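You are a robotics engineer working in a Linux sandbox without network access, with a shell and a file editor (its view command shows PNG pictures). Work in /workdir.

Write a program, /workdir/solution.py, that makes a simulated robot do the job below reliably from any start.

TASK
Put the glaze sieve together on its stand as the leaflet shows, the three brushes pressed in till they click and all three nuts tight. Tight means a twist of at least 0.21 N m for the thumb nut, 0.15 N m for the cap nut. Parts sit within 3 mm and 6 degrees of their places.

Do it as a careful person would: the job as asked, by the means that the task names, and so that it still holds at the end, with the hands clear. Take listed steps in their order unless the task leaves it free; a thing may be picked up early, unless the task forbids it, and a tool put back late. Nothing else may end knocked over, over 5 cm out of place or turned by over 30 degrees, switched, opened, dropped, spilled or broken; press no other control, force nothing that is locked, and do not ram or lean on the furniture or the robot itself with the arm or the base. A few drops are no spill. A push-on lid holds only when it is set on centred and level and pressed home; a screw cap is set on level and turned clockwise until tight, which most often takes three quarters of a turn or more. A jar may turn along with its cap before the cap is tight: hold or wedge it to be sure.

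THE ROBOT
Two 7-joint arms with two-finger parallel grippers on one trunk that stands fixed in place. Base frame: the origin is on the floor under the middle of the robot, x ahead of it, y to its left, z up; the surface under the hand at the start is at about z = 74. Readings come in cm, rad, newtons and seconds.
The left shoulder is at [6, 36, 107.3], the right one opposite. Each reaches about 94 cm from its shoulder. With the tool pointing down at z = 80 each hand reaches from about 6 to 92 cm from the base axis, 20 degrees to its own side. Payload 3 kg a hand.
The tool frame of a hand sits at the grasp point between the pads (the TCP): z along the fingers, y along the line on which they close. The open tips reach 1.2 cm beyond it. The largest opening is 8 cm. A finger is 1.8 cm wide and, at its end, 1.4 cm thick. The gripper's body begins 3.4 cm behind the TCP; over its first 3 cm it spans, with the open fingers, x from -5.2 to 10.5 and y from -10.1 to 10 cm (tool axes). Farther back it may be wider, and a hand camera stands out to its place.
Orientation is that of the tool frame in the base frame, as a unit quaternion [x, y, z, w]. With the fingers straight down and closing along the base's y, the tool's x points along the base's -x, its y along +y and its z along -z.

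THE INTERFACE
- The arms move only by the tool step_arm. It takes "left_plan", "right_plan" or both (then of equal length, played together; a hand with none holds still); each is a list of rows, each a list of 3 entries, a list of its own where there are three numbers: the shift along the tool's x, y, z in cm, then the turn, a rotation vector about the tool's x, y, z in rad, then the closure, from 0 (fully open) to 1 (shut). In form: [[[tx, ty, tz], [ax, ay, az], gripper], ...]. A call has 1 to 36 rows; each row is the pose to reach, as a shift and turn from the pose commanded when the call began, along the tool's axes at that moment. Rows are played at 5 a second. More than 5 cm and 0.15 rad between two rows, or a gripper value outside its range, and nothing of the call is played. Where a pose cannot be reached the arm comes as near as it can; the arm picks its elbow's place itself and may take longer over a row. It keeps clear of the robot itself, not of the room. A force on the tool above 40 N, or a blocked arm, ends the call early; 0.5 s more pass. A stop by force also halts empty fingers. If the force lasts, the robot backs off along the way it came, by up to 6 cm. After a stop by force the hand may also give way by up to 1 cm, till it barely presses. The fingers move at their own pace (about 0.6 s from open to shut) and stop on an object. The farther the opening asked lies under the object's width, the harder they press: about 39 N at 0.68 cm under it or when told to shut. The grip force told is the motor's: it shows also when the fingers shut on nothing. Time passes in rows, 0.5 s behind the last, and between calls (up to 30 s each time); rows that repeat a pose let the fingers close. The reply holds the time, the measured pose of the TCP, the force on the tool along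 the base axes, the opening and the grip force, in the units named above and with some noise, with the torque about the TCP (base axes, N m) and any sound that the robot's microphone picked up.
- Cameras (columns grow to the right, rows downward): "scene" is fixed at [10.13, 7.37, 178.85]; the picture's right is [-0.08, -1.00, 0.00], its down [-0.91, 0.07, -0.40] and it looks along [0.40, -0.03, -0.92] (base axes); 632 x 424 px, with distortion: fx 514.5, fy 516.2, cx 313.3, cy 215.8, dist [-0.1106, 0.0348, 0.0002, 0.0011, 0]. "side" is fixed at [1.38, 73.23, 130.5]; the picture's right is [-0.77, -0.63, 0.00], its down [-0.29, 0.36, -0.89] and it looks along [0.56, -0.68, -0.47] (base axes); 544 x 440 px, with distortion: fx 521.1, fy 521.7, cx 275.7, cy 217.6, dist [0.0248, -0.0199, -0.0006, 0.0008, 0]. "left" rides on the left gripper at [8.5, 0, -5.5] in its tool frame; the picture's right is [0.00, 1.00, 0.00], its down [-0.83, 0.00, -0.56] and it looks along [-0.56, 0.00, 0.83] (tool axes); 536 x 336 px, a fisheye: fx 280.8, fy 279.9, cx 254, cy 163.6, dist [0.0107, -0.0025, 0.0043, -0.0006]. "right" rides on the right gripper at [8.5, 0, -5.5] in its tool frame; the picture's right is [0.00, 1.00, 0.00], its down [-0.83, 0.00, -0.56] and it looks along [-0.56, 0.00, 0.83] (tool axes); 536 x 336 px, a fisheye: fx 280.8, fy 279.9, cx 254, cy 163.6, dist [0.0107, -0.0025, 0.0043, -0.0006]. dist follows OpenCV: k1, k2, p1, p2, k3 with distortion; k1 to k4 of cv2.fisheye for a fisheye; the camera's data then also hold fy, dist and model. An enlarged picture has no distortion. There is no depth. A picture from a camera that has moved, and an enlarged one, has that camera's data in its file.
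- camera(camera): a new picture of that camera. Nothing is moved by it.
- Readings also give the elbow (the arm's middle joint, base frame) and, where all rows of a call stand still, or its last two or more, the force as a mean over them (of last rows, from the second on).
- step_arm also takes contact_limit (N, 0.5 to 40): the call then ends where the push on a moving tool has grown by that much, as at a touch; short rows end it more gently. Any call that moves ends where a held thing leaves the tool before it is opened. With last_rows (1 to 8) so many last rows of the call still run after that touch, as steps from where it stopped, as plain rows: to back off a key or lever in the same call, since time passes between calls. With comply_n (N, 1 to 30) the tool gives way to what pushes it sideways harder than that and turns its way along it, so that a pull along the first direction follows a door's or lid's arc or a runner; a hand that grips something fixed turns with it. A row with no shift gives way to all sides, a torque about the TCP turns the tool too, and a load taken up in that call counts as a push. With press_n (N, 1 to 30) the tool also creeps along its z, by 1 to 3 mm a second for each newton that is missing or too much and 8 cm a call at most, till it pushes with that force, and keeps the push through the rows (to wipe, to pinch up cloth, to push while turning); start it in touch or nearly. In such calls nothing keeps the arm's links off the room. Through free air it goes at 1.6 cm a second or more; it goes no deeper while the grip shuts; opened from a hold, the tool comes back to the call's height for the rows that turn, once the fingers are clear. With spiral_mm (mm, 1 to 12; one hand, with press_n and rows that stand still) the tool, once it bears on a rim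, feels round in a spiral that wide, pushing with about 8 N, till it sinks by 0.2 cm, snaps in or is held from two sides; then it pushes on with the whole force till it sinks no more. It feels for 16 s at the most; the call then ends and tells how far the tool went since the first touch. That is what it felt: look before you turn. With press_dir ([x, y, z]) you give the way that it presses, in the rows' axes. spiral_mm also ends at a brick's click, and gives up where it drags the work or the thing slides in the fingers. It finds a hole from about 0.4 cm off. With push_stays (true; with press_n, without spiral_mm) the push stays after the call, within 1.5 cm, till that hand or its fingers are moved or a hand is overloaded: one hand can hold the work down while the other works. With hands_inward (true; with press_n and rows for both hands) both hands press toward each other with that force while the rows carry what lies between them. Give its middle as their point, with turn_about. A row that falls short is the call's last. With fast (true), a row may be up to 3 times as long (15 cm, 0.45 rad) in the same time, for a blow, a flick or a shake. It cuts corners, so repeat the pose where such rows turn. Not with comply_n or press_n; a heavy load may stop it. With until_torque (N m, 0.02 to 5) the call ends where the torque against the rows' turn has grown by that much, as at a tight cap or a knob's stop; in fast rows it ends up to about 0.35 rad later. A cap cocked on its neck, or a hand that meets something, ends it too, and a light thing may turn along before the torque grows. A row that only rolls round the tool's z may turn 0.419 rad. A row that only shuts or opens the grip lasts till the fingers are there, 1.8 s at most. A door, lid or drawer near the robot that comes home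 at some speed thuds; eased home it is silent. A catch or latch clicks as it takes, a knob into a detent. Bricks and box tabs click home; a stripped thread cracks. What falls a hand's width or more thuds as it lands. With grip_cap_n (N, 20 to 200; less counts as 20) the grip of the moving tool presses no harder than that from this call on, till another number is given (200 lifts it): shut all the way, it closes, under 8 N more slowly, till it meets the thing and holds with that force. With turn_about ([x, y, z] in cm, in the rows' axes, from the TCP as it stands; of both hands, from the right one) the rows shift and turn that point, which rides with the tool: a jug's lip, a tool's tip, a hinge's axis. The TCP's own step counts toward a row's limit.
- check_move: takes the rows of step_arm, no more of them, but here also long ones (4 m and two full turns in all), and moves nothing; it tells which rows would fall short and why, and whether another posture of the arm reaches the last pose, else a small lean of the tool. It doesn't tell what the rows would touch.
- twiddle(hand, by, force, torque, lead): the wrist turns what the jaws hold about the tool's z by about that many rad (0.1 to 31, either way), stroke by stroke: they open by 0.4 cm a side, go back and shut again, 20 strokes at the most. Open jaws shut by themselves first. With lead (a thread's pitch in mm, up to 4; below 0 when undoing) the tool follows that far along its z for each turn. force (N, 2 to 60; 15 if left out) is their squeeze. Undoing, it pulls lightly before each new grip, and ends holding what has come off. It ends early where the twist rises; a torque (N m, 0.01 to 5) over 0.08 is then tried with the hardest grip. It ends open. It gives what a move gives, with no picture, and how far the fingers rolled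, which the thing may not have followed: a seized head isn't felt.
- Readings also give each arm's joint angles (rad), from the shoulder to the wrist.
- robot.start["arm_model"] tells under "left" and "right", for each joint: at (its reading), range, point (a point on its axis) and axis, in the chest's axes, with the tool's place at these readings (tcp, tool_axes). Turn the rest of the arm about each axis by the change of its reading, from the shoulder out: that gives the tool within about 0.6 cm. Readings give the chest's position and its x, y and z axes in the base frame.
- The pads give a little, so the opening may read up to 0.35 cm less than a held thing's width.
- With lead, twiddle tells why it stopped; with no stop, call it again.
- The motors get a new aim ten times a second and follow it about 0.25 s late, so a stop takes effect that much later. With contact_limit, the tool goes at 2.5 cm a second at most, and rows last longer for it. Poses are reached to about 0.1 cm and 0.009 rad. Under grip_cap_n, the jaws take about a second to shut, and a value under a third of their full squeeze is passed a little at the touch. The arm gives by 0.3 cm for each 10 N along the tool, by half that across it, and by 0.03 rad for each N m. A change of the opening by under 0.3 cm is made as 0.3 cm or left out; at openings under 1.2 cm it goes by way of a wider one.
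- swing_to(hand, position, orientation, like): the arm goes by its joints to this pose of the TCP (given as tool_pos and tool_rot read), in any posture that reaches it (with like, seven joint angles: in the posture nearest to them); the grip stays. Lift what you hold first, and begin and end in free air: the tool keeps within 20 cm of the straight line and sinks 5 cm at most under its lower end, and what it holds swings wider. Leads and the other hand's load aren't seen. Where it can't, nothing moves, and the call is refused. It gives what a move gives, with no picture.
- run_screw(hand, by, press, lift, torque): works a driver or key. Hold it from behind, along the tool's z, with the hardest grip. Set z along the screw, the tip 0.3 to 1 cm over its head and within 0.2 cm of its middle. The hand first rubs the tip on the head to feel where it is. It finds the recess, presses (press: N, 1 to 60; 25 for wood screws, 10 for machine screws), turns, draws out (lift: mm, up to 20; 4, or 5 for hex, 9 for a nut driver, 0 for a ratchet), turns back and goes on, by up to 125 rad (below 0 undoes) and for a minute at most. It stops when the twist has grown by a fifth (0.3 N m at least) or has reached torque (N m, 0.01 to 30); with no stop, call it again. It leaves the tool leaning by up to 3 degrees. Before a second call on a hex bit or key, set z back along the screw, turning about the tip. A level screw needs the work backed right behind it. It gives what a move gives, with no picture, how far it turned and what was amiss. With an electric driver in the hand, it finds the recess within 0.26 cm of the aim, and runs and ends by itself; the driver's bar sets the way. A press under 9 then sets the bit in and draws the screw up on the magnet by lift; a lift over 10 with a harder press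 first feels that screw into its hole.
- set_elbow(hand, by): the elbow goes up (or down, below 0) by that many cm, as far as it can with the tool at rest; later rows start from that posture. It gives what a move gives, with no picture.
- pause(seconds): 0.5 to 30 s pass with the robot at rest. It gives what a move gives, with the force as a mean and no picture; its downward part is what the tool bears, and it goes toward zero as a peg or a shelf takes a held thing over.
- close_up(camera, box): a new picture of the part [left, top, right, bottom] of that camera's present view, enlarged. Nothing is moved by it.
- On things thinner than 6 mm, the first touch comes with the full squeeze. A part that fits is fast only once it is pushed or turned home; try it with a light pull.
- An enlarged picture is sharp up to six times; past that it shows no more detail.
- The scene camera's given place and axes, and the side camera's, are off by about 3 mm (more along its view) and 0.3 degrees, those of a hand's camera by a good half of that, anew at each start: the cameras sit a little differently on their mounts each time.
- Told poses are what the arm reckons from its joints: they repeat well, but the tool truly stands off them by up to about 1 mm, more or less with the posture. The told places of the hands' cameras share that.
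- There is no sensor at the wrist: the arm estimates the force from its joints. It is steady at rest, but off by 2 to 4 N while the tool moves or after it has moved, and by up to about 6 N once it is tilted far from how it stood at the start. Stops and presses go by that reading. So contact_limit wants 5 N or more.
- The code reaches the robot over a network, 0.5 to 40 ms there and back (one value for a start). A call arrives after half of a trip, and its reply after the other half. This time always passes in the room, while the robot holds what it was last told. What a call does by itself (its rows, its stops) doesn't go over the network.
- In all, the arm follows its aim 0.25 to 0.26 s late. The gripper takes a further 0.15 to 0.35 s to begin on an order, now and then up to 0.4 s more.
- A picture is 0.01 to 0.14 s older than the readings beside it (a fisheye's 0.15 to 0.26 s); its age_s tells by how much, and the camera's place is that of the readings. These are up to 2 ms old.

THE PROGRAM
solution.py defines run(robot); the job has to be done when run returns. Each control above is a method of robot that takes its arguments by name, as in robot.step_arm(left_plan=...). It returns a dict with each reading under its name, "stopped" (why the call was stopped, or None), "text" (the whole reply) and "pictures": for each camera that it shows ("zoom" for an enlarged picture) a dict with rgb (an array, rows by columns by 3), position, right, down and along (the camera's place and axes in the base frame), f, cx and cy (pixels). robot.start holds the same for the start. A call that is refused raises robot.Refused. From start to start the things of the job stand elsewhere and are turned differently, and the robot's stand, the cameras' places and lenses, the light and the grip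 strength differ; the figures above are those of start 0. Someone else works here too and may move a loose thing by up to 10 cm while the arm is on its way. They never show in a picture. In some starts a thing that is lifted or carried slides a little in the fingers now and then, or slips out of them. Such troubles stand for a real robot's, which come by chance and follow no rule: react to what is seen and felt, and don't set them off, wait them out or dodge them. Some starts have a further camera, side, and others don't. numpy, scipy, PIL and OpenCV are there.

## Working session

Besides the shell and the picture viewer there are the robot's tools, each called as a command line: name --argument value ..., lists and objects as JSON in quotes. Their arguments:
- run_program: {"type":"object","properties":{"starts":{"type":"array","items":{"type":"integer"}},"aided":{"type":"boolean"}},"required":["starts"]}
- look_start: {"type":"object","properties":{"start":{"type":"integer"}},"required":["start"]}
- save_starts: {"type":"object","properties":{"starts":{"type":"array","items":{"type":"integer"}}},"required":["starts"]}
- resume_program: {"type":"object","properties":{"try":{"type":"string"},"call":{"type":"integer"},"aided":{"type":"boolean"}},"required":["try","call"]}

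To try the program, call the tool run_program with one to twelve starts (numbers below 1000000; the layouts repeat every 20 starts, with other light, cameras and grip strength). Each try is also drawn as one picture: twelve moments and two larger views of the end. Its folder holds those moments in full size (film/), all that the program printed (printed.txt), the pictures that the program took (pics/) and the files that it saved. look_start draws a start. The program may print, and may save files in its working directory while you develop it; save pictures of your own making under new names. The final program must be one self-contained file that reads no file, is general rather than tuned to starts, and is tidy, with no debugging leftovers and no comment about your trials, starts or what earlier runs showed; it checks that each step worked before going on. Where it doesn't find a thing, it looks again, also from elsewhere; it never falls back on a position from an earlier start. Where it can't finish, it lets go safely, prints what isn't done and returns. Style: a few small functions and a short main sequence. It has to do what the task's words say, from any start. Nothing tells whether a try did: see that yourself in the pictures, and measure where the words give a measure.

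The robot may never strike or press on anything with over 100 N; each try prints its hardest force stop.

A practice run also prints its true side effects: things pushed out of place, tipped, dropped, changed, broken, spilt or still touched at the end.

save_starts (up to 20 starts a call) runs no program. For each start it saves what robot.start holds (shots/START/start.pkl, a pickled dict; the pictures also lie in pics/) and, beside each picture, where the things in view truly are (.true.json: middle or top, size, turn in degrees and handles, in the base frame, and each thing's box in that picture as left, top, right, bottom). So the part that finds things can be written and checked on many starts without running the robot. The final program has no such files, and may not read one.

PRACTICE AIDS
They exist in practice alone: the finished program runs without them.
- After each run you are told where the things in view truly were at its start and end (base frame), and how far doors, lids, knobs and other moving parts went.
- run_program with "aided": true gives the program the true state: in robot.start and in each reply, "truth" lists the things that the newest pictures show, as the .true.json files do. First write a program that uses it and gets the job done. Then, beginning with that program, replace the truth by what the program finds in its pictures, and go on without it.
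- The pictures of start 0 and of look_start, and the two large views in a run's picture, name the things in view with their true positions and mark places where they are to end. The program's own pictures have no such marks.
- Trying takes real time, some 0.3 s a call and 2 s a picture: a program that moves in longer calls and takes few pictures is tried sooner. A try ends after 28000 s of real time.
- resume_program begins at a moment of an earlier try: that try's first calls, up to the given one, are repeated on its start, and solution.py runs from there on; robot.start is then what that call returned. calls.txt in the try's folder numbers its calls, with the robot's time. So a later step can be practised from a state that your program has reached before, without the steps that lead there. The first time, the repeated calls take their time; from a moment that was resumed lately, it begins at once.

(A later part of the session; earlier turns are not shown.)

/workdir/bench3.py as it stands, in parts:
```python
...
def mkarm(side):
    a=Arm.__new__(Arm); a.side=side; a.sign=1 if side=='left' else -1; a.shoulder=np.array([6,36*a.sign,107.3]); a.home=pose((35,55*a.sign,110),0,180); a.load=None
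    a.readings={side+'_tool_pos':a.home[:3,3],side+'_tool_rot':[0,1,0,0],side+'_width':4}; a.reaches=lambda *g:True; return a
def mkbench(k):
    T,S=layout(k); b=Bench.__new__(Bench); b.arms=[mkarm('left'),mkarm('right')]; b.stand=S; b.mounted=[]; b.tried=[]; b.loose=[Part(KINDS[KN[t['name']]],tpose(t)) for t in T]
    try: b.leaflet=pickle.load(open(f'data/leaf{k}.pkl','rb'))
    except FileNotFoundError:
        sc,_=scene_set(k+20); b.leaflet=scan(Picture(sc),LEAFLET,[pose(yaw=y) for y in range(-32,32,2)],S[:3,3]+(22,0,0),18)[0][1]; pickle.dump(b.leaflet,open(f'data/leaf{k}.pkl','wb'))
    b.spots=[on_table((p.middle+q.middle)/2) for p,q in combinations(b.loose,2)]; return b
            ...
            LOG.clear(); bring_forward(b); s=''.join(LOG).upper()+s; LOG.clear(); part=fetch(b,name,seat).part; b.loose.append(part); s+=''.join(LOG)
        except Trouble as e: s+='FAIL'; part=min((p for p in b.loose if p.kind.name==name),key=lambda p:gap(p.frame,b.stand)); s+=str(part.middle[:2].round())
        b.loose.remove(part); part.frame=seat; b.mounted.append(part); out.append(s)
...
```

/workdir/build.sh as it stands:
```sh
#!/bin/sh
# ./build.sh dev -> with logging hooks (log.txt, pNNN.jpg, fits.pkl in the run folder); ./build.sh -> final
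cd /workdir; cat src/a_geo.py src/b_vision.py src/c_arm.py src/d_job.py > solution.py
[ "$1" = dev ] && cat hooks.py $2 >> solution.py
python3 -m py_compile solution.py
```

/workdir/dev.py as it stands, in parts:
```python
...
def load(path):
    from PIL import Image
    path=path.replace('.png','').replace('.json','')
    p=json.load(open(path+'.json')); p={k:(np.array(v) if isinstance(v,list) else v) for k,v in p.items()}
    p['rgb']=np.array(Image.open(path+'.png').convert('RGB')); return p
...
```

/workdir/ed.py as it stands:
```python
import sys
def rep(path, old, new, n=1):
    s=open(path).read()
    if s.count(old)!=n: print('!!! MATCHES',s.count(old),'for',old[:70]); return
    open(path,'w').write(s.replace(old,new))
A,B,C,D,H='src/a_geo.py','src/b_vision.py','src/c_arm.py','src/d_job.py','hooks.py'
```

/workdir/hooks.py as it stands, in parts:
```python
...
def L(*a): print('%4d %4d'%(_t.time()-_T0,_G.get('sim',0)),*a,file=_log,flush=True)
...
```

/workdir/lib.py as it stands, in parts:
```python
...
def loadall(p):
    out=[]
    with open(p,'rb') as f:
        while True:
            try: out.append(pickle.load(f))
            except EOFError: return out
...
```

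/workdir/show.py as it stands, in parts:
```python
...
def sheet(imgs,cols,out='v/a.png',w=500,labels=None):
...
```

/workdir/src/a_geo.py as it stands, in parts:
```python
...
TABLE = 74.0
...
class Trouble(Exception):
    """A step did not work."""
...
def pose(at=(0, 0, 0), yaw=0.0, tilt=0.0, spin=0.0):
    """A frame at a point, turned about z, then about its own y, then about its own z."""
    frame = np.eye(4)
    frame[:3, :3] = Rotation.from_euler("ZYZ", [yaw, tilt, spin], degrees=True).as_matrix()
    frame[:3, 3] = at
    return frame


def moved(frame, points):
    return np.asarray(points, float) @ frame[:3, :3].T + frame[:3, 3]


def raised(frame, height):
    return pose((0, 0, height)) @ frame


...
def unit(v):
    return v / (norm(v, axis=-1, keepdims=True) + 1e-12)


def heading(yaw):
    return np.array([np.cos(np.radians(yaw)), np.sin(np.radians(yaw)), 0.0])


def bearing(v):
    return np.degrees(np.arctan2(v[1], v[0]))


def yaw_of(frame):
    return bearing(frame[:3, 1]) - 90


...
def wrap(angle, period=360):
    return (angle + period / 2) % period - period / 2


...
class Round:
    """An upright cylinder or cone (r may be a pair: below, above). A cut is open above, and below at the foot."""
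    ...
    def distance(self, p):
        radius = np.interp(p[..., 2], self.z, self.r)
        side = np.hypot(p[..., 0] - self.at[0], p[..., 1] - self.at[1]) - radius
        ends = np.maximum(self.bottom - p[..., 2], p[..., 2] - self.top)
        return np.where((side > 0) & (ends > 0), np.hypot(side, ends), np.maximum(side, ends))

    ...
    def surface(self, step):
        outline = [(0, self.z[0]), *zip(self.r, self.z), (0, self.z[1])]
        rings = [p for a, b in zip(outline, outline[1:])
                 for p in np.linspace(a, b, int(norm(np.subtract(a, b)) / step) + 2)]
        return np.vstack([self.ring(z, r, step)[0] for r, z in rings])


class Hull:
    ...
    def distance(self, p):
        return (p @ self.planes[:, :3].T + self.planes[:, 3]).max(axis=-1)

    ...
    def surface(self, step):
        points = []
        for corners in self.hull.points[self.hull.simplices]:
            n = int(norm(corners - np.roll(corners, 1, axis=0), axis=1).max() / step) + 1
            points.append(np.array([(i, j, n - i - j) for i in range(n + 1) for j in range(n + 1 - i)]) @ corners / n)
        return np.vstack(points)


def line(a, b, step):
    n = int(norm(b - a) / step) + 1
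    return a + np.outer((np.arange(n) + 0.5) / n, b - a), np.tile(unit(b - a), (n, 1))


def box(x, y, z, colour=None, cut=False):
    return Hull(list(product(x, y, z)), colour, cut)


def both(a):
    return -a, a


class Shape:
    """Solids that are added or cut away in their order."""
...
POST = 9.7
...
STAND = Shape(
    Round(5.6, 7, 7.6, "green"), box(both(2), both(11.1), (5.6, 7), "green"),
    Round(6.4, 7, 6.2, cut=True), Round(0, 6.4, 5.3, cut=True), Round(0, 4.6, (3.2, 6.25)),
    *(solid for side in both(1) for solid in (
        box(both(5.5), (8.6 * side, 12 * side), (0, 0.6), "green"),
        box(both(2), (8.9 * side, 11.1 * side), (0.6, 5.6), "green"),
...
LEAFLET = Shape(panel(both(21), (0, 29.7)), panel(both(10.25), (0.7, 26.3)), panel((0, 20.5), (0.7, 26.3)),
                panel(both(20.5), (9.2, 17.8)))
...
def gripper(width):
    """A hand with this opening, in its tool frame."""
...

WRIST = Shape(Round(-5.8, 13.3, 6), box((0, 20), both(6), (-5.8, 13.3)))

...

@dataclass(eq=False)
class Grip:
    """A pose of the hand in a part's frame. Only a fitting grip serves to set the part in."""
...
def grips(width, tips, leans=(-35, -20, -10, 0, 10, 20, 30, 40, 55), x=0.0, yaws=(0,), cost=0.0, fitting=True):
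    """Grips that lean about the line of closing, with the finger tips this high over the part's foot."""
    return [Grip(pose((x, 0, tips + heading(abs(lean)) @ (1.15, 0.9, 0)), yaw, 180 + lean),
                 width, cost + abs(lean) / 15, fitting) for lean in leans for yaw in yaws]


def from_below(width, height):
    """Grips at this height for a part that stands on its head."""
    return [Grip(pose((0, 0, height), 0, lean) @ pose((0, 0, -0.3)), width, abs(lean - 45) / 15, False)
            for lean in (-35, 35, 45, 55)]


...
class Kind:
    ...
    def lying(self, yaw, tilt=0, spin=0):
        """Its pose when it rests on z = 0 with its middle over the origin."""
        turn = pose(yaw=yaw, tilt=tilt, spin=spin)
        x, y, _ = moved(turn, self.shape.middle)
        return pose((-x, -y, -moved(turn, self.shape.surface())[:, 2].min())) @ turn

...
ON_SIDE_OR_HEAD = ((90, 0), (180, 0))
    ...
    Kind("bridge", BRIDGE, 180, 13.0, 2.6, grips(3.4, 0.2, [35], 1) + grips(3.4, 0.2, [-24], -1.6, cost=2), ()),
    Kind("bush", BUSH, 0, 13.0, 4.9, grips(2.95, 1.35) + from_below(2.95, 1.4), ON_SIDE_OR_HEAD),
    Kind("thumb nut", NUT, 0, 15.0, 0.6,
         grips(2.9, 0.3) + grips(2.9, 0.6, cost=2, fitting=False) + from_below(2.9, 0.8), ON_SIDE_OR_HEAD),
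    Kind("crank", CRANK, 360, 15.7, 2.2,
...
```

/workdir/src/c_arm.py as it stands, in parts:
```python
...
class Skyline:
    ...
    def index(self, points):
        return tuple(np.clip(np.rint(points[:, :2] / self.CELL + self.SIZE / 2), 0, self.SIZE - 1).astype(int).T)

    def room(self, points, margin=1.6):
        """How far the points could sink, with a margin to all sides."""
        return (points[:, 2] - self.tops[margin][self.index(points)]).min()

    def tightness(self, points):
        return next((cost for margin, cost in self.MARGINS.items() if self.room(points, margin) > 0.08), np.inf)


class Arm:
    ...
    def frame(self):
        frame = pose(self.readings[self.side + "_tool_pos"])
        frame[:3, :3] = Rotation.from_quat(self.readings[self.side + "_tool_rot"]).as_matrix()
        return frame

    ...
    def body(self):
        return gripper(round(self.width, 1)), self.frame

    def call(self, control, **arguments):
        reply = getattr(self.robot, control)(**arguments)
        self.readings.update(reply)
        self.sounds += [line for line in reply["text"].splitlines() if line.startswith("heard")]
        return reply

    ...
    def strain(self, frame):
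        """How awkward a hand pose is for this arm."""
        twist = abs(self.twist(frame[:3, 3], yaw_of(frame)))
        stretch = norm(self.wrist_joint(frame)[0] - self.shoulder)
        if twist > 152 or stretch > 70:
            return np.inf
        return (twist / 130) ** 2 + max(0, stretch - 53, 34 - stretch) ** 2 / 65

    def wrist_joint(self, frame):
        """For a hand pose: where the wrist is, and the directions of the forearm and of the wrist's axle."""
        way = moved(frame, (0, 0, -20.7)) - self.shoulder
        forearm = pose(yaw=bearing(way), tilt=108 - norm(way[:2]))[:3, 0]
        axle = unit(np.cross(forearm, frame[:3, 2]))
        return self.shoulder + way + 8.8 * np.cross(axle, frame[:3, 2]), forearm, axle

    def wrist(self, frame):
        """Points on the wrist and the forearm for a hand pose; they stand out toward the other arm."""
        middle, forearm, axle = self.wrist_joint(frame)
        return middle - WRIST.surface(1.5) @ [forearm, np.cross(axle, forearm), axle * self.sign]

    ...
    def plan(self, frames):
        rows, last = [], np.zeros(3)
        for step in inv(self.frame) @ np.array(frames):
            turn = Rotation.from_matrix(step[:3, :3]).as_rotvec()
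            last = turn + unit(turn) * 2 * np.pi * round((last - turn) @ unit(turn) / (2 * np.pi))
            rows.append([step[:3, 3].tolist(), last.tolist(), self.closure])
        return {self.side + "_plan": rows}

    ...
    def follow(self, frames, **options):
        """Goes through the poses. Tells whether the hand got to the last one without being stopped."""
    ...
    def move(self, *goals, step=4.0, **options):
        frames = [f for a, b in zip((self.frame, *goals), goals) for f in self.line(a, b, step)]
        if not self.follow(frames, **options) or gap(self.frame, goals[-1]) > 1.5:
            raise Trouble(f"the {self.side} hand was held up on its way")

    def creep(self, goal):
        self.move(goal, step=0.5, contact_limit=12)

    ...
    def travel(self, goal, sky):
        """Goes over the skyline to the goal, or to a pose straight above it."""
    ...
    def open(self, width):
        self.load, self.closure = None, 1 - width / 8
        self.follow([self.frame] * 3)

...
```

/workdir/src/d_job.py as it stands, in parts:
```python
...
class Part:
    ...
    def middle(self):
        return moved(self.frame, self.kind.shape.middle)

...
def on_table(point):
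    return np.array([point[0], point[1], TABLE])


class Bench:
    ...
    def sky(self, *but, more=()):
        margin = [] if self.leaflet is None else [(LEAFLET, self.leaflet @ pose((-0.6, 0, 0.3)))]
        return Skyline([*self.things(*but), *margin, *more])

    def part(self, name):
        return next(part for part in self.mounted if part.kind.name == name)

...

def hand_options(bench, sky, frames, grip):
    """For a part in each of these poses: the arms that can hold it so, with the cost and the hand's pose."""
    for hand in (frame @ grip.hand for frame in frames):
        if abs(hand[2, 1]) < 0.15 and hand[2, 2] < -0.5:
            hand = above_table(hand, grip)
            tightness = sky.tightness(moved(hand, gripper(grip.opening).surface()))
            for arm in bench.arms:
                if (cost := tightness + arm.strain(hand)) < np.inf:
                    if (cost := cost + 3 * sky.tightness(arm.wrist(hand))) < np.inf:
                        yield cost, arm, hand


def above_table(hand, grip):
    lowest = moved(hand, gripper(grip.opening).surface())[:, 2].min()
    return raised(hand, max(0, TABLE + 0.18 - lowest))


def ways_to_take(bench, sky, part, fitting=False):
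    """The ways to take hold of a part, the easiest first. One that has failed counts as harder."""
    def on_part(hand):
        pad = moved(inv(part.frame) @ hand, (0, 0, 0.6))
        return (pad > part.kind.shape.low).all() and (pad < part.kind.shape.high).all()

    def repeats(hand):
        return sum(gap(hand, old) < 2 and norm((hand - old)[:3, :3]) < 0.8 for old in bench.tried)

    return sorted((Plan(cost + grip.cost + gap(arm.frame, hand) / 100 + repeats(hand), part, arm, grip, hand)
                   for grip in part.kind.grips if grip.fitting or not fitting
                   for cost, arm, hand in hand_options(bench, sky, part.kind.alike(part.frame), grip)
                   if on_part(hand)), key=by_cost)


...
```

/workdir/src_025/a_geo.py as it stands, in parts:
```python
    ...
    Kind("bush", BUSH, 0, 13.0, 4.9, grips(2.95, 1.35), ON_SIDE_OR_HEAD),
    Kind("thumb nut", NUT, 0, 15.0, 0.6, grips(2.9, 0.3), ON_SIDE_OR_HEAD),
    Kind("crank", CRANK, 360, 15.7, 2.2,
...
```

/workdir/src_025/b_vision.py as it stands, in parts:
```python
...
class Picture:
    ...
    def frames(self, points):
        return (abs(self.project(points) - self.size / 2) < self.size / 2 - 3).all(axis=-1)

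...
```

```bash
cd /workdir && cat > ex/wrist.py <<'EOF'
def _w(bench):
    arm=bench.arms[1]; post=moved(bench.stand,(0,POST,15.6)); sky=bench.sky(); arm.open(3)
    for back,side in ((0,-3),(0,0),(0,4),(0,7),(0,10),(0,12),(3,0),(3,8),(7,0),(7,8),(7,11),(12,0),(12,8)):
        hand=pose(post+(18,8,-2),208,180+42)
        for _ in range(4):
            hand=pose(hand[:3,3],180+bearing(hand[:3,3]-arm.shoulder),222); m,f,a=arm.wrist_joint(hand); fh=unit(f*(1,1,0))
            hand=pose(post+fh*back-a*side*-arm.sign+(0,0,8+back*.8)-m)@hand
        m,f,a=arm.wrist_joint(hand)
        if sky.room(moved(raised(hand,-6),arm.body[0].surface()))<0: L('skip',back,side); continue
        arm.travel(hand,sky); arm.creep(hand)
        done=arm.follow(arm.line(arm.frame,raised(hand,-6),.25),contact_limit=5)
        m,f,a=arm.wrist_joint(arm.frame); q=(m-post)@np.array([f,np.cross(a,f),a*arm.sign]).T
        L('WRIST',back,side,'free' if done else 'touch',q,'model dist %.1f'%WRIST.distance(q[None])[0]); arm.move(raised(hand,3))
STEPS=[('w',_w)]
EOF
./build.sh dev ex/wrist.py
```

```text
(no output)
```

run_program --starts '[103]' --aided true

```text
start 103: the program ran to its end; ended at 154 s after 110 calls; force stops 0; side effects: none; picture: runs/031_start103/film.png
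truly, at the start (base frame, cm): mesh screen middle [47.4, 21.7, 75.8], turned 177.0 degrees; brush rotor middle [35.3, -29.8, 78.9], turned -66.0 degrees; sieve hopper middle [64.8, 14.8, 77.0], turned -106.0 degrees; sieve bridge middle [49.6, -39.6, 74.6], turned -92.0 degrees; brass bush middle [41.5, -41.8, 75.1], turned 61.0 degrees; sieve crank middle [62.7, -19.7, 76.3], turned 52.0 degrees; sieve brush middle [41.9, -3.9, 75.7], turned 15.0 degrees; sieve brush middle [37.0, -8.4, 75.7], turned 79.0 degrees; sieve brush middle [58.7, -32.1, 75.7], turned -149.0 degrees; thumb nut middle [67.0, -10.0, 74.7], turned 107.0 degrees; thumb nut middle [43.2, 4.7, 74.7], turned 90.0 degrees; cap nut middle [31.8, -0.1, 74.9], turned -104.0 degrees; catch bowl middle [52.6, -5.3, 76.3], turned -6.0 degrees; leaflet middle [84.6, -10.3, 87.3], turned -95.0 degrees
truly, at the end (base frame, cm): mesh screen middle [47.4, 21.7, 75.8], turned 177.0 degrees; brush rotor middle [35.3, -29.8, 78.9], turned -66.0 degrees; sieve hopper middle [64.8, 14.8, 77.0], turned -106.0 degrees; sieve bridge middle [49.6, -39.6, 74.6], turned -92.0 degrees; brass bush middle [41.5, -41.8, 75.1], turned 61.0 degrees; sieve crank middle [62.7, -19.7, 76.3], turned 52.0 degrees; sieve brush middle [41.9, -3.9, 75.7], turned 15.0 degrees; sieve brush middle [37.0, -8.4, 75.7], turned 79.0 degrees; sieve brush middle [58.7, -32.1, 75.7], turned -149.0 degrees; thumb nut middle [67.0, -10.0, 74.7], turned 107.0 degrees; thumb nut middle [43.2, 4.7, 74.7], turned 90.0 degrees; cap nut middle [31.8, -0.1, 74.9], turned -104.0 degrees
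Stopped: the right hand was held up on its way. Not done: w.
real 121 s
```

```bash
cd /workdir && grep "WRIST\|skip" runs/031_start103/log.txt
```

```text
  87   80 WRIST 0 -3 touch [-3.8  -4.64 -2.89] model dist -0.0
  90   86 WRIST 0 0 touch [-5.49 -5.92  0.81] model dist 2.1
  93   94 WRIST 0 4 touch [-2.49 -2.92  4.62] model dist -2.2
  97  103 WRIST 0 7 free [-1.28 -1.55  6.99] model dist -4.0
 102  112 WRIST 0 10 free [-1.29 -1.27 10.19] model dist -3.1
 102  113 skip 0 12
 105  121 WRIST 3 0 touch [-1.45 -7.49 -0.06] model dist 1.5
 110  130 WRIST 3 8 free [-0.19 -5.33  7.79] model dist -0.7
 114  140 WRIST 7 0 free [  1.85 -10.2   -0.05] model dist 4.2
 115  141 skip 7 8
 115  141 skip 7 11
```

```bash
cd /workdir && W=250 ./lg 031 103 get_ready 40 | grep -v WRIST; cat > t13.py <<'EOF'
from bench3 import *
M=pickle.load(open('/workdir/shots/0/start.pkl','rb'))['arm_model']
def fk(side,q):
    m=M[side]; T=np.eye(4); P=[];A=[]
    for a,p,q0,qi in zip(m['axis'],m['point'],m['at'],q):
        P.append(moved(T,p)+(0,0,107.3)); A.append(T[:3,:3]@a)
        R=np.eye(4); R[:3,:3]=Rotation.from_rotvec(np.array(a)*(qi-q0)).as_matrix(); T=T@pose(p)@R@inv(pose(p))
    return P,A
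if __name__=='__main__':
  arm=mkarm('right')
  for h,p,r,q,e in loadall('runs/031_start103/joints.pkl')[-42:]:
    F=pose(p); F[:3,:3]=Rotation.from_quat(r).as_matrix(); P,A=fk(h,q); m,f,a=arm.wrist_joint(F)
    if P[5][2]<97: print(np.array(p),'wrist',P[5],m,'axle',A[5],a,'fore',A[4],f)
EOF
OMP_NUM_THREADS=1 python3 t13.py
```

```text
 80 39 get_ready ok
 87 80 step_arm 69 right {'cl': 5} [66.57, 20.32, 86.2] F [-0.7, 1.2, 0.2] w 3.01 ['the right forearm leant on something, up to 10 N', 'row 10 (right hand): the arm was blocked (forearm on something outside); the commanded pose is now ']
 90 86 step_arm 74 right {'cl': 5} [68.6, 17.55, 88.34] F [-0.5, 0.2, -0.6] w 3.01 ['the right forearm leant on something, up to 42 N', 'row 8 (right hand): the arm was blocked (forearm on something outside); the commanded pose is now t']
 93 94 step_arm 79 right {'cl': 5} [72.54, 13.13, 84.19] F [-1.1, 0.6, 0.0] w 3.01 ['the right forearm leant on something, up to 16 N', 'row 18 (right hand): the arm was blocked; the commanded pose is now the measured one']
 97 103 step_arm 84 right {'cl': 5} [74.49, 9.74, 82.17] F [-1.6, 0.2, 1.2] w 3.01 []
 102 112 step_arm 89 right {'cl': 5} [76.24, 6.21, 82.11] F [-0.3, 0.6, -1.6] w 3.01 []
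 102 113 skip 0 12
 105 121 step_arm 94 right {'cl': 5} [71.56, 19.66, 87.1] F [-2.1, 0.8, -0.3] w 3.01 ['the right forearm leant on something, up to 28 N', 'row 18 (right hand): the arm was blocked; the commanded pose is now the measured one']
 106 122 step_arm 95 right {} [71.54, 19.26, 93.44] F [-1.0, 1.4, -1.2] w 3.01 ['the right forearm leant on something, up to 5 N']
 110 130 step_arm 99 right {'cl': 5} [77.59, 10.28, 84.51] F [-1.3, 0.8, 0.7] w 3.01 []
 114 140 step_arm 104 right {'cl': 5} [74.52, 21.87, 87.66] F [-1.3, 0.4, 0.0] w 3.01 []
 115 141 skip 7 8
 115 141 skip 7 11
 116 143 step_arm 107 right {} [76.5, 23.45, 97.24] F [-1.3, 0.7, -1.1] w 3.01 ['right hand out of reach, approached as far as the arm can: row 2 (row 2: the arm is stretched; short by 1.0 cm']
 121 154 free_hands ok
[72.54 13.13 84.19] wrist [61.3  -2.85 95.39] [56.32  0.73 93.63] axle [-0.84  0.26 -0.48] [-0.62  0.78 -0.04] fore [ 0.54  0.49 -0.68] [ 0.62  0.46 -0.63]
[74.49  9.74 82.17] wrist [62.73 -5.8  93.38] [57.47 -1.57 91.57] axle [-0.83  0.27 -0.49] [-0.55  0.83  0.01] fore [ 0.56  0.44 -0.71] [ 0.64  0.43 -0.64]
[76.24  6.21 82.11] wrist [63.93 -8.81 93.46] [58.84 -4.43 91.59] axle [-0.82  0.29 -0.5 ] [-0.53  0.85 -0.02] fore [ 0.58  0.39 -0.71] [ 0.66  0.4  -0.64]
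[77.59 10.28 84.51] wrist [64.36 -4.52 95.08] [60.37 -0.74 93.88] axle [-0.81  0.44 -0.4 ] [-0.53  0.85  0.01] fore [ 0.59  0.51 -0.63] [ 0.67  0.43 -0.6 ]
```

View /workdir/runs/031_start103/film.png

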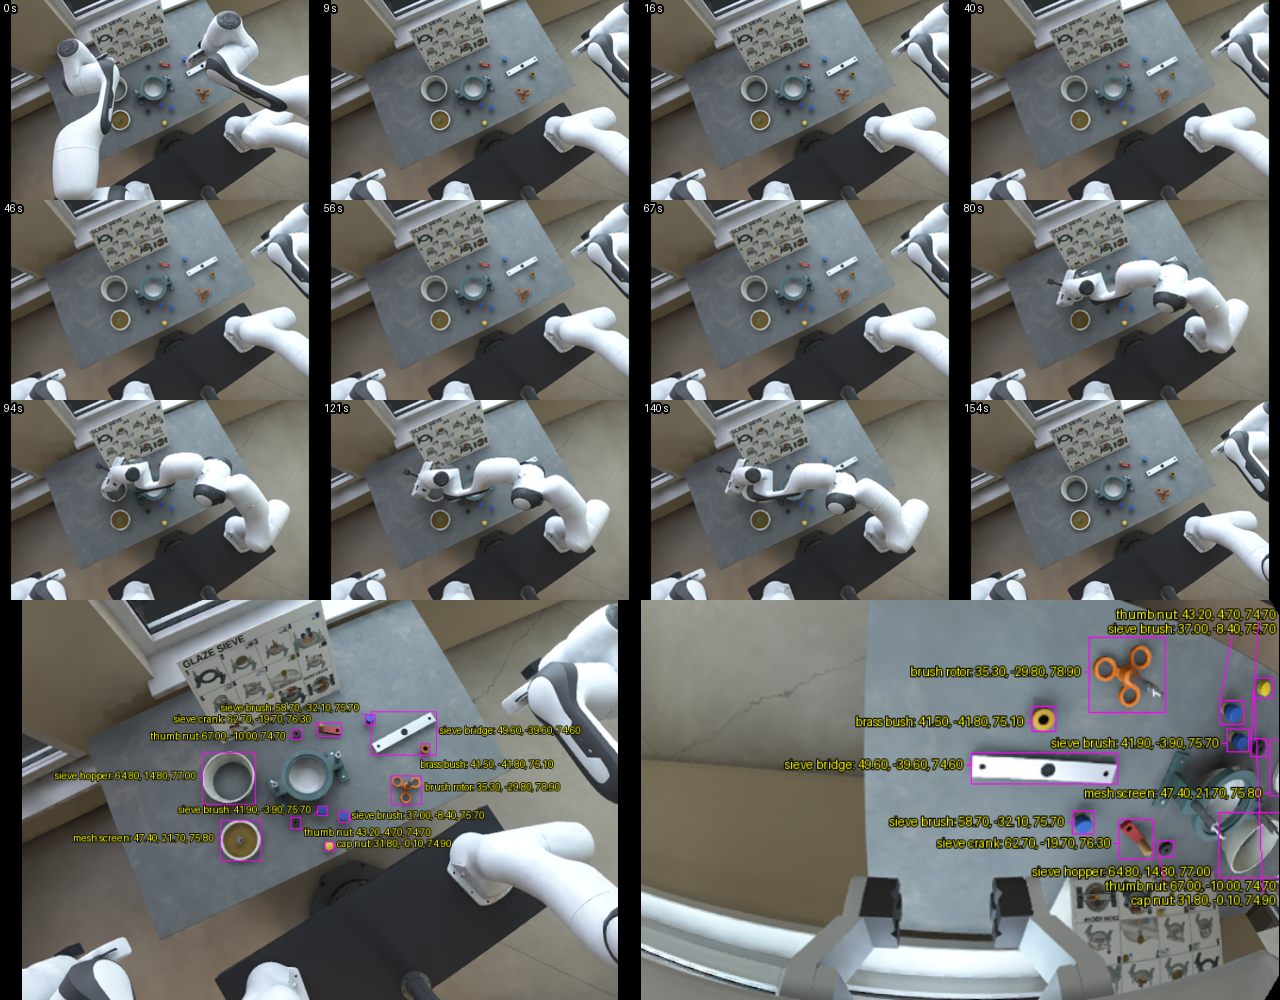

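```bash
cd /workdir && cat > t14.py <<'EOF'
from t13 import *
b=mkbench(3); post=moved(b.stand,(0,POST,15.6))
for h,p,r,q,e in loadall('runs/031_start103/joints.pkl')[-48:]:
    P,A=fk(h,q); f,a=A[4],A[5]; d=(P[5]-post)@np.array([f,np.cross(a,f),-a]).T
    if p[2]<88.5: print(p,d,'r %.1f'%norm(d[:2]))
R=[]
for fn in glob.glob('runs/02[5-9]*/joints.pkl')+glob.glob('runs/030*/joints.pkl'):
    for h,p,r,q,e in loadall(fn)[::3]:
        arm=mkarm(h); F=pose(p); F[:3,:3]=Rotation.from_quat(r).as_matrix(); P,A=fk(h,q); m,f,a=arm.wrist_joint(F)
        R.append((norm(np.cross(f,F[:3,2])),norm(P[5]-m),norm(P[5]-arm.sign*12*A[5]-m+arm.sign*12*a),wrap(bearing(A[4])-bearing(f))*-arm.sign,np.degrees(np.arcsin(A[4][2])-np.arcsin(f[2]))))
R=np.array(R)
for lo in np.arange(0,1,.1):
    s=R[(R[:,0]>=lo)&(R[:,0]<lo+.1)]
    if len(s): print('%.1f'%lo,len(s),'wrist',np.percentile(s[:,1],[50,95]),'end',np.percentile(s[:,2],[50,95]),'dbearing',np.percentile(s[:,3],[5,50,95]),'dpitch',np.percentile(s[:,4],[5,50,95]))
EOF
OMP_NUM_THREADS=1 python3 t14.py
```

```text
[66.57, 20.33, 87.99] [-5.19 -4.34  7.38] r 6.8
[66.57, 20.32, 86.2] [-4.12 -3.01  6.78] r 5.1
[69.22, 17.27, 88.17] [-5.72 -2.44  9.58] r 6.2
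[68.6, 17.55, 88.34] [-6.02 -2.21  9.43] r 6.4
[72.36, 13.24, 88.09] [-6.    0.1  12.37] r 6.0
[72.54, 13.13, 84.19] [-3.32  3.29 11.08] r 4.7
[74.41, 9.84, 88.05] [-6.33  2.05 14.62] r 6.7
[74.49, 9.74, 82.17] [-2.01  6.94 12.17] r 7.2
[76.24, 6.24, 88.06] [-6.53  4.49 16.94] r 7.9
[76.24, 6.21, 82.11] [-1.99  9.41 14.21] r 9.6
[71.56, 19.66, 87.1] [-1.9  -4.88  8.91] r 5.2
[77.59, 10.28, 84.51] [-1.69  2.12 14.73] r 2.7
[74.52, 21.87, 87.66] [ 2.4  -8.58  7.25] r 8.9
0.0 5 wrist [0.4  0.84] end [0.61 1.38] dbearing [0.2  0.49 1.27] dpitch [15.49 15.66 15.87]
0.1 13 wrist [ 0.46 17.5 ] end [ 0.7 29.6] dbearing [-179.88 -178.78   78.8 ] dpitch [26.02 91.74 92.94]
0.2 139 wrist [1.88 4.14] end [3.18 6.93] dbearing [-176.28   -2.92   26.54] dpitch [ 13.98  55.3  101.74]
0.3 29 wrist [ 1.63 14.54] end [ 2.7  24.64] dbearing [-179.44    5.57  178.05] dpitch [ -8.39  13.2  156.18]
0.4 103 wrist [0.51 6.75] end [ 0.9 11.4] dbearing [-21.71  -0.16 177.69] dpitch [-11.36  -1.86 152.94]
0.5 212 wrist [0.5  2.73] end [0.85 4.62] dbearing [-179.31   -3.06   35.56] dpitch [-11.27   4.82 115.07]
0.6 266 wrist [0.39 4.39] end [0.65 7.41] dbearing [-179.49    1.38  179.09] dpitch [-11.22   5.86 103.36]
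0.7 161 wrist [1.03 4.03] end [1.75 6.79] dbearing [-178.07   -5.61   28.24] dpitch [-11.99   3.23 100.25]
0.8 95 wrist [0.32 1.77] end [0.54 3.06] dbearing [-178.58   -0.17  178.41] dpitch [-8.54 -1.06 95.07]
0.9 43 wrist [0.42 1.82] end [0.75 3.  ] dbearing [-177.31  160.61  179.32] dpitch [ -3.1   92.51 131.09]
```

```bash
cd /workdir
cat > t15.py <<'EOF'
from bench3 import *
im=np.full((2,520,640,3),255,np.uint8)
C={'screen':(200,170,0),'rotor':(255,120,0),'brush':(0,0,255),'hopper':(150,150,150),'bridge':(0,160,0),'bush':(200,0,200),'thumb nut':(0,0,0),'crank':(255,0,0),'cap nut':(0,200,200)}
gaps=[]
for k in range(20):
    b=mkbench(k); Lf=inv(b.stand)@b.leaflet; print(k,'r %.1f az %.1f yaw %.1f'%(norm(b.stand[:2,3]),bearing(b.stand[:3,3]),yaw_of(b.stand)),'leaf',Lf[:2,3].round(1),round(yaw_of(Lf)),end=' | ')
    g=[];gs=[];gl=[];far=[]
    for p in b.loose:
        pts=moved(p.frame,p.kind.shape.surface())[::3,:2]
        d=lambda things:min(norm(pts[:,None]-moved(f,s.surface(1.))[None,:,:2],axis=2).min() for s,f in things)
        g.append(d([(o.kind.shape,o.frame) for o in b.loose if o is not p])); gs.append(d([(STAND,b.stand)])); gl.append(d([(LEAFLET,b.leaflet)])); far.append(min(norm((p.middle-a.shoulder)[:2]) for a in b.arms))
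        for i,m in enumerate((moved(inv(b.stand),p.middle)+(58,0,0),p.middle)):
            u=(int(320-m[1]*5.5),int((100-m[0])*5.5)); cv2.circle(im[i],u,4,C[p.kind.name],-1)
            if p.kind.name=='bridge' and i==0: h=heading(yaw_of(p.frame)-yaw_of(b.stand))*25; cv2.line(im[i],(int(u[0]+h[1]),int(u[1]+h[0])),(int(u[0]-h[1]),int(u[1]-h[0])),C['bridge'])
    print('gaps part %.1f stand %.1f leaf %.1f far %.1f'%(min(g),min(gs),min(gl),max(far)))
for m in STAND.surface(1.)+(58,0,0): cv2.circle(im[0],(int(320-m[1]*5.5),int((100-m[0])*5.5)),1,(0,130,130))
sheet(list(im),2,'v/a.png',640,['stand frame','base frame'])
EOF
OMP_NUM_THREADS=1 python3 t15.py
```

```text
0 r 51.2 az 9.0 yaw 6.0 leaf [23.3  0.6] -1 | gaps part 4.1 stand 3.3 leaf 3.1 far 70.4
1 r 56.7 az 7.3 yaw 7.0 leaf [22.8  8.7] -2 | gaps part 3.5 stand 1.1 leaf 3.9 far 75.5
2 r 57.6 az 2.6 yaw 2.0 leaf [22.1  0.4] 3 | gaps part 2.8 stand 2.2 leaf 3.8 far 75.8
3 r 52.9 az -5.8 yaw -6.0 leaf [23.3 -1.5] 1 | gaps part 3.9 stand 1.8 leaf 5.3 far 66.3
4 r 65.2 az -11.9 yaw -12.0 leaf [22.4 -2. ] 0 | gaps part 2.5 stand 2.0 leaf 3.5 far 80.6
5 r 67.8 az 10.3 yaw 2.0 leaf [21.7  4.5] 4 | gaps part 2.8 stand 2.3 leaf 5.8 far 81.2
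6 r 65.4 az 3.6 yaw -7.0 leaf [21.8 -9.8] 5 | gaps part 2.3 stand 1.0 leaf 8.3 far 81.0
7 r 52.2 az 13.6 yaw -1.0 leaf [18.1  3. ] 1 | gaps part 3.7 stand 1.5 leaf 2.5 far 67.5
8 r 62.1 az 12.3 yaw -13.0 leaf [20.9  1.9] 0 | gaps part 3.0 stand 0.7 leaf 8.5 far 67.7
9 r 63.2 az 3.9 yaw -5.0 leaf [21.8  1.8] 5 | gaps part 2.7 stand 4.0 leaf 5.2 far 80.6
10 r 57.4 az -2.3 yaw -11.0 leaf [24.1  7.6] 3 | gaps part 2.8 stand 2.9 leaf 7.0 far 74.7
11 r 63.4 az 6.4 yaw 9.0 leaf [23.7 -4.3] 1 | gaps part 3.5 stand 0.8 leaf 3.6 far 82.3
12 r 61.0 az -2.0 yaw -3.0 leaf [21.8  3.1] -2 | gaps part 2.7 stand 2.8 leaf 4.4 far 75.6
13 r 66.1 az 0.8 yaw -10.0 leaf [21.5  0.1] -1 | gaps part 2.5 stand 2.0 leaf 2.3 far 78.2
14 r 55.7 az -9.5 yaw -9.0 leaf [22.2  0.6] -3 | gaps part 2.9 stand 3.8 leaf 2.8 far 65.8
15 r 51.8 az -0.1 yaw -4.0 leaf [21.7 -7.6] -6 | gaps part 2.1 stand 0.4 leaf 6.6 far 67.8
16 r 51.4 az -3.5 yaw -6.0 leaf [22.5 -1.9] 3 | gaps part 3.4 stand 2.0 leaf 3.8 far 69.7
17 r 64.2 az 11.7 yaw 3.0 leaf [21.9  4.3] -2 | gaps part 2.3 stand 0.1 leaf 7.3 far 74.7
18 r 67.8 az 0.9 yaw -11.0 leaf [23.5 -6.8] -1 | gaps part 3.2 stand 0.4 leaf 6.5 far 83.5
19 r 55.7 az 5.5 yaw -4.0 leaf [22.3  5.8] -4 | gaps part 3.0 stand 0.3 leaf 5.9 far 75.6
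```

View /workdir/v/a.png

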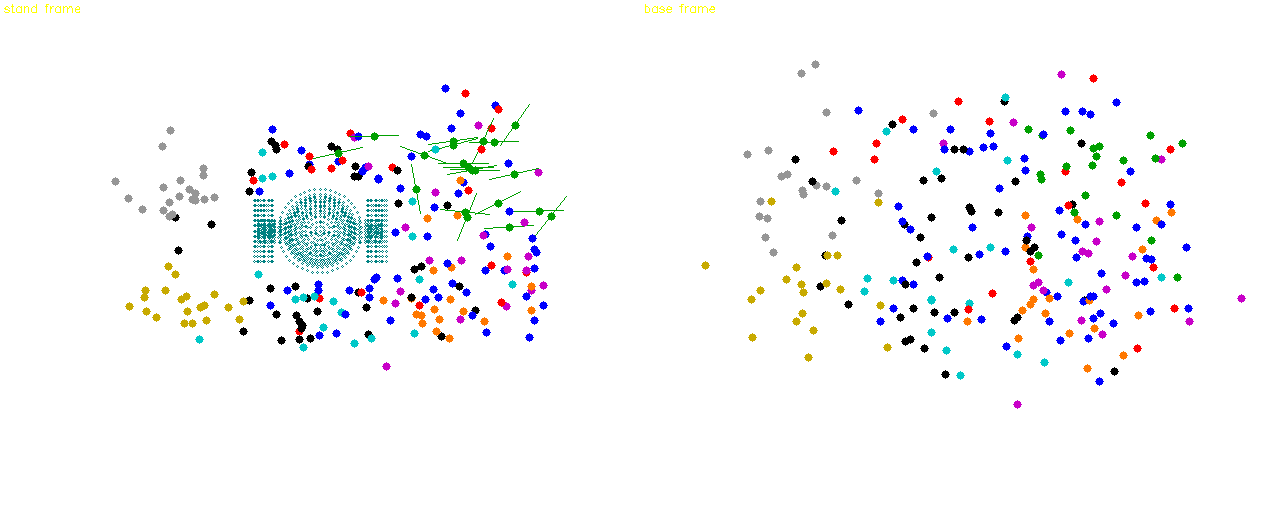

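```bash
cd /workdir && python3 - <<'EOF'
from ed import *
rep(A,"WRIST = Shape(Round(-5.8, 13.3, 6), box((0, 20), both(6), (-5.8, 13.3)))","WRIST = Shape(Round(-5.8, 9, 5.4), Round(9, 13.3, (5.4, 4.4)), box((0, 20), both(5.4), (-5.8, 12)))")
rep(A,'''         grips(2.9, 0.3) + grips(2.9, 0.6, cost=2, fitting=False) + from_below(2.9, 0.8), ON_SIDE_OR_HEAD),''','''grips(2.9, 0.3) + from_below(2.9, 0.8), ON_SIDE_OR_HEAD),''')
rep(A,'0.6,\ngrips(2.9','0.6, grips(2.9')
s=open(D).read()
a=s.index('def hand_options'); b=s.index('def ways_to_take')
s=s[:a]+'''def hand_options(bench, sky, frames, grip):
    """For a part in each of these poses: the arms that can hold it so, with the cost and the hand's pose."""
    body = gripper(grip.opening)
    for hand in (frame @ grip.hand for frame in frames):
        if abs(hand[2, 1]) > 0.15 or hand[2, 2] > -0.5:
            continue
        hand = above_table(hand, grip)
        if sky.room(moved(hand, body.surface(3)), 0.4) < 0:
            continue
        if (tightness := sky.tightness(moved(hand, body.surface(0.7)))) == np.inf:
            continue
        for arm in bench.arms:
            if (strain := arm.strain(hand)) < np.inf and sky.room(wrist := arm.wrist(hand), 0.8) > 0.1:
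                yield tightness + strain + np.interp(sky.room(wrist), (0, 1, 4), (5, 1, 0)), arm, hand


def above_table(hand, grip):
    lowest = moved(hand, gripper(grip.opening).surface(0.7))[:, 2].min()
    return raised(hand, max(0, TABLE + 0.18 - lowest))


'''+s[b:]
open(D,'w').write(s)
s=open('bench3.py').read()
s=s.replace("def mkbench(k):\n",'''def synth(k):
    from scipy.spatial import cKDTree
    r=np.random.default_rng(k); b=mkbench(k%20); old=b.stand
    b.stand=pose(r.uniform(50.5,68.5)*heading(r.uniform(-14,14))+(0,0,74),r.uniform(-13,13)); b.leaflet=b.stand@pose((r.uniform(20.5,24),r.uniform(-10,10),0),r.uniform(-6,6))
    xy=lambda s,f:moved(f,s.surface())[:,:2]; trees=[(cKDTree(xy(STAND,b.stand)),.4),(cKDTree(xy(LEAFLET,b.leaflet)),2.3)]
    for p in b.loose:
        for n in range(2000):
            m=moved(inv(old),p.middle)+np.r_[r.uniform(-1,1,2)*(3+n/10),0]; yaw=yaw_of(p.frame)-yaw_of(old)+r.uniform(-8,8) if p.kind.name=='bridge' else r.uniform(0,360)
            f=b.stand@pose(m*(1,1,0))@p.kind.lying(yaw); P=xy(p.kind.shape,f)
            if m[0]>-20 and -41<m[1]<38 and min(norm((moved(b.stand,m)-a.shoulder)[:2]) for a in b.arms)<84 and all(t.query(P[::2])[0].min()>g for t,g in trees): break
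        p.frame=f; trees.append((cKDTree(P),2.3))
    b.spots=[on_table((p.middle+q.middle)/2) for p,q in combinations(b.loose,2)]; return b
def mkbench(k):
    if k>=20: return synth(k)
''').replace("s+=str(part.middle[:2].round())","s+=str(part.middle[:2].round())+str(moved(inv(b.stand),part.middle)[:2].round())")
open('bench3.py','w').write(s)
EOF
OMP_NUM_THREADS=1 python3 -m cProfile -s tottime bench3.py - 4 25 | head -24
```

```text
4 sc:l-20 ro:r0 br:r10 br:r10 br:r10(7) ho:l55(7) br:slide[-2. -0.],r(15)>r-24(7) bu:r0 th:r-20 th:FAIL[82. -8.][16.  9.] cr:r0>cr>r10 ca:r0
25 sc:l0 ro:r-10 br:r10 br:r10 br:r10 ho:l55 br:r35 bu:r-10 th:l0 th:r0 cr:r-10>cr>r0 ca:r10
         27546719 function calls (26912966 primitive calls) in 27.109 seconds

   Ordered by: internal time

   ncalls  tottime  percall  cumtime  percall filename:lineno(function)
      573    3.740    0.007    3.740    0.007 {dilate}
   238809    2.535    0.000    3.593    0.000 <string>:29(pose)
   159730    2.296    0.000    3.320    0.000 <string>:18(index)
   206161    2.043    0.000    6.708    0.000 numeric.py:1556(cross)
  1242882    1.666    0.000    2.633    0.000 numeric.py:1420(normalize_axis_tuple)
   157194    1.627    0.000    5.111    0.000 <string>:21(room)
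   367632    1.283    0.000    1.283    0.000 {method 'reduce' of 'numpy.ufunc' objects}
   618921    1.115    0.000    4.235    0.000 numeric.py:1482(moveaxis)
     2536    0.912    0.000    0.912    0.000 {method 'at' of 'numpy.ufunc' objects}
   254752    0.628    0.000    1.543    0.000 _linalg.py:2623(norm)
    84793    0.529    0.000    8.651    0.000 <string>:82(wrist_joint)
   603665    0.455    0.000    0.455    0.000 {method 'astype' of 'numpy.ndarray' objects}
    33415    0.455    0.000    4.809    0.000 <string>:89(wrist)
   159742    0.399    0.000    0.399    0.000 _methods.py:98(_clip)
   239387    0.335    0.000    0.457    0.000 _twodim_base_impl.py:176(eye)
  2485764    0.328    0.000    0.491    0.000 numeric.py:1469(<genexpr>)
   187617    0.315    0.000    0.315    0.000 <string>:57(bearing)
```

```bash
cd /workdir && python3 - <<'EOF'
from ed import *
s=open(A).read()
a=s.index('def from_below'); b=s.index('@dataclass(eq=False)\nclass Kind')
s=s[:a]+'''def sideways(plain):
    """The same grips with the hand tipped toward one finger, for tight places."""
    return [Grip(grip.hand @ pose(yaw=90, tilt=roll, spin=-90), grip.width, grip.cost + 4, False)
            for grip in plain for roll in both(8)]


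def small_grips(width, tips, waist):
    """The grips for a small round part; the last ones take it at its waist when it stands on its head."""
    return [*grips(width, tips), *sideways(grips(width, tips)),
            *(Grip(pose((0, 0, waist), 0, lean) @ pose((0, 0, -0.3)), width, abs(lean - 45) / 15, False)
              for lean in (-35, 35, 45, 55))]


'''+s[b:]
import re
s=re.sub(r'grips\(([\d.]+), ([\d.]+)\) \+ from_below\([\d.]+, ([\d.]+)\)',r'small_grips(\1, \2, \3)',s)
open(A,'w').write(s)
rep(C,'''        stretch = norm(self.wrist_joint(frame)[0] - self.shoulder)
        if twist > 152 or stretch > 70:
            return np.inf
        return (twist / 130) ** 2 + max(0, stretch - 53, 34 - stretch) ** 2 / 65
''','''        wrist, forearm, _ = self.wrist_joint(frame)
        stretch = norm(wrist - self.shoulder)
        if twist > 152 or stretch > 70:
            return np.inf
        straightness = np.interp(forearm @ frame[:3, 2], (0.9, 1), (0, 3 * (stretch > 50)))
        return (twist / 130) ** 2 + max(0, stretch - 53, 34 - stretch) ** 2 / 65 + straightness
''')
rep('bench3.py',"a.reaches=lambda *g:True;","a.reaches=lambda *g:all(norm(a.wrist_joint(f)[0]-a.shoulder)<69 for f in g);")
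EOF
tail -14 src/a_geo.py
cat > ex/drop.py <<'EOF'
def tighten(bench, arm, nut, pitch, torque, height): pass
def point_crank(bench, arm, crank): pass
_rng=np.random.default_rng(int(_t.time()*1e3)+_os.getpid()); _G['drop']=False; _G['budget']=None
_m2=mount
def mount(bench,name,*a,**k):
    _G['drop']=name; return _m2(bench,name,*a,**k)
_si=set_in
def set_in(bench,plan,seat):
    if _G['drop']==plan.part.kind.name: _G['drop']=False; _G['budget']=int(_rng.integers(2,14))
    return _si(bench,plan,seat)
_fo=Arm.follow
def _follow(s,frames,**o):
    n=_G['budget']
    if n is None or not s.load: return _fo(s,frames,**o)
    if len(frames)<n: _G['budget']=max(n-len(frames)-2,1); return _fo(s,frames,**o)
    _G['budget']=None; P=s.plan((list(frames[:n+2])+[frames[:n+2][-1]]*4)[:n+4]); rows=P[s.side+'_plan']
    for r in rows[n-1:]: r[2]=1-(s.width+_rng.uniform(.3,.9))/8
    s.call('step_arm',**P); name=s.load.name; z=(s.frame@s.held)[2,3]; s.load=None
    s.closure=1-(s.width+.5)/8; _fo(s,[s.frame]*3); s.closure=1; _fo(s,[s.frame]*3)
    r=s.robot.camera(camera=s.side); T=[t for t in r['truth'] if name in t['name'] and (name=='rotor' or 'rotor' not in t['name'])]
    L('DROPPED',name,'from h%.1f'%(z-74),s.frame[:2,3],[(t['centre'],t['tilt']) for t in sorted(T,key=lambda t:norm(t['centre'][:2]-s.frame[:2,3]))[:1]])
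    raise Trouble(f'the {name} slipped')
Arm.follow=_follow
_pr=print
def print(*a,**k):
    if k or 'looking again' not in a[0]: _pr(*a,**k)
EOF
./build.sh dev ex/drop.py
(OMP_NUM_THREADS=1 nohup python3 bench3.py - 4 $(seq 20 2 118) > /tmp/b0 2>&1 &  OMP_NUM_THREADS=1 nohup python3 bench3.py - 18 $(seq 21 2 119) > /tmp/b1 2>&1 &)
```

```text
ROUND = range(0, 360, 10)
ON_SIDE_OR_HEAD = ((90, 0), (180, 0))
KINDS = {kind.name: kind for kind in (
    Kind("screen", SCREEN, 0, 6.4, 0.6, grips(1.15, 2.05, (-20, -10, 0, 10, 20, 30)), ()),
    Kind("rotor", ROTOR, 120, 8.2, 1.8, grips(1.35, 5.7, yaws=range(0, 120, 10)), ((108.6, 60),)),
    Kind("brush", BRUSH, 0, 6.95, 1.95, small_grips(2.7, 2.2, 2.2), ON_SIDE_OR_HEAD),
    Kind("hopper", HOPPER, 0, 7.0, 0.8, grips(0.4, 4.5, (-45, 45, 55), 7.5, both(90)), ()),
    Kind("bridge", BRIDGE, 180, 13.0, 2.6, grips(3.4, 0.2, [35], 1) + grips(3.4, 0.2, [-24], -1.6, cost=2), ()),
    Kind("bush", BUSH, 0, 13.0, 4.9, small_grips(2.95, 1.35, 1.4), ON_SIDE_OR_HEAD),
    Kind("thumb nut", NUT, 0, 15.0, 0.6, small_grips(2.9, 0.3, 0.8), ON_SIDE_OR_HEAD),
    Kind("crank", CRANK, 360, 15.7, 2.2,
         grips(2.15, 0.2, (-20, -10, 0, 10), 0.6) + grips(1.7, 2.5, x=KNOB, yaws=ROUND, fitting=False),
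         ((90, 90), (90, -90))),
    Kind("cap nut", CAP, 0, 17.4, 0.5, small_grips(2.5, 0.4, 0.9), ON_SIDE_OR_HEAD))}
```

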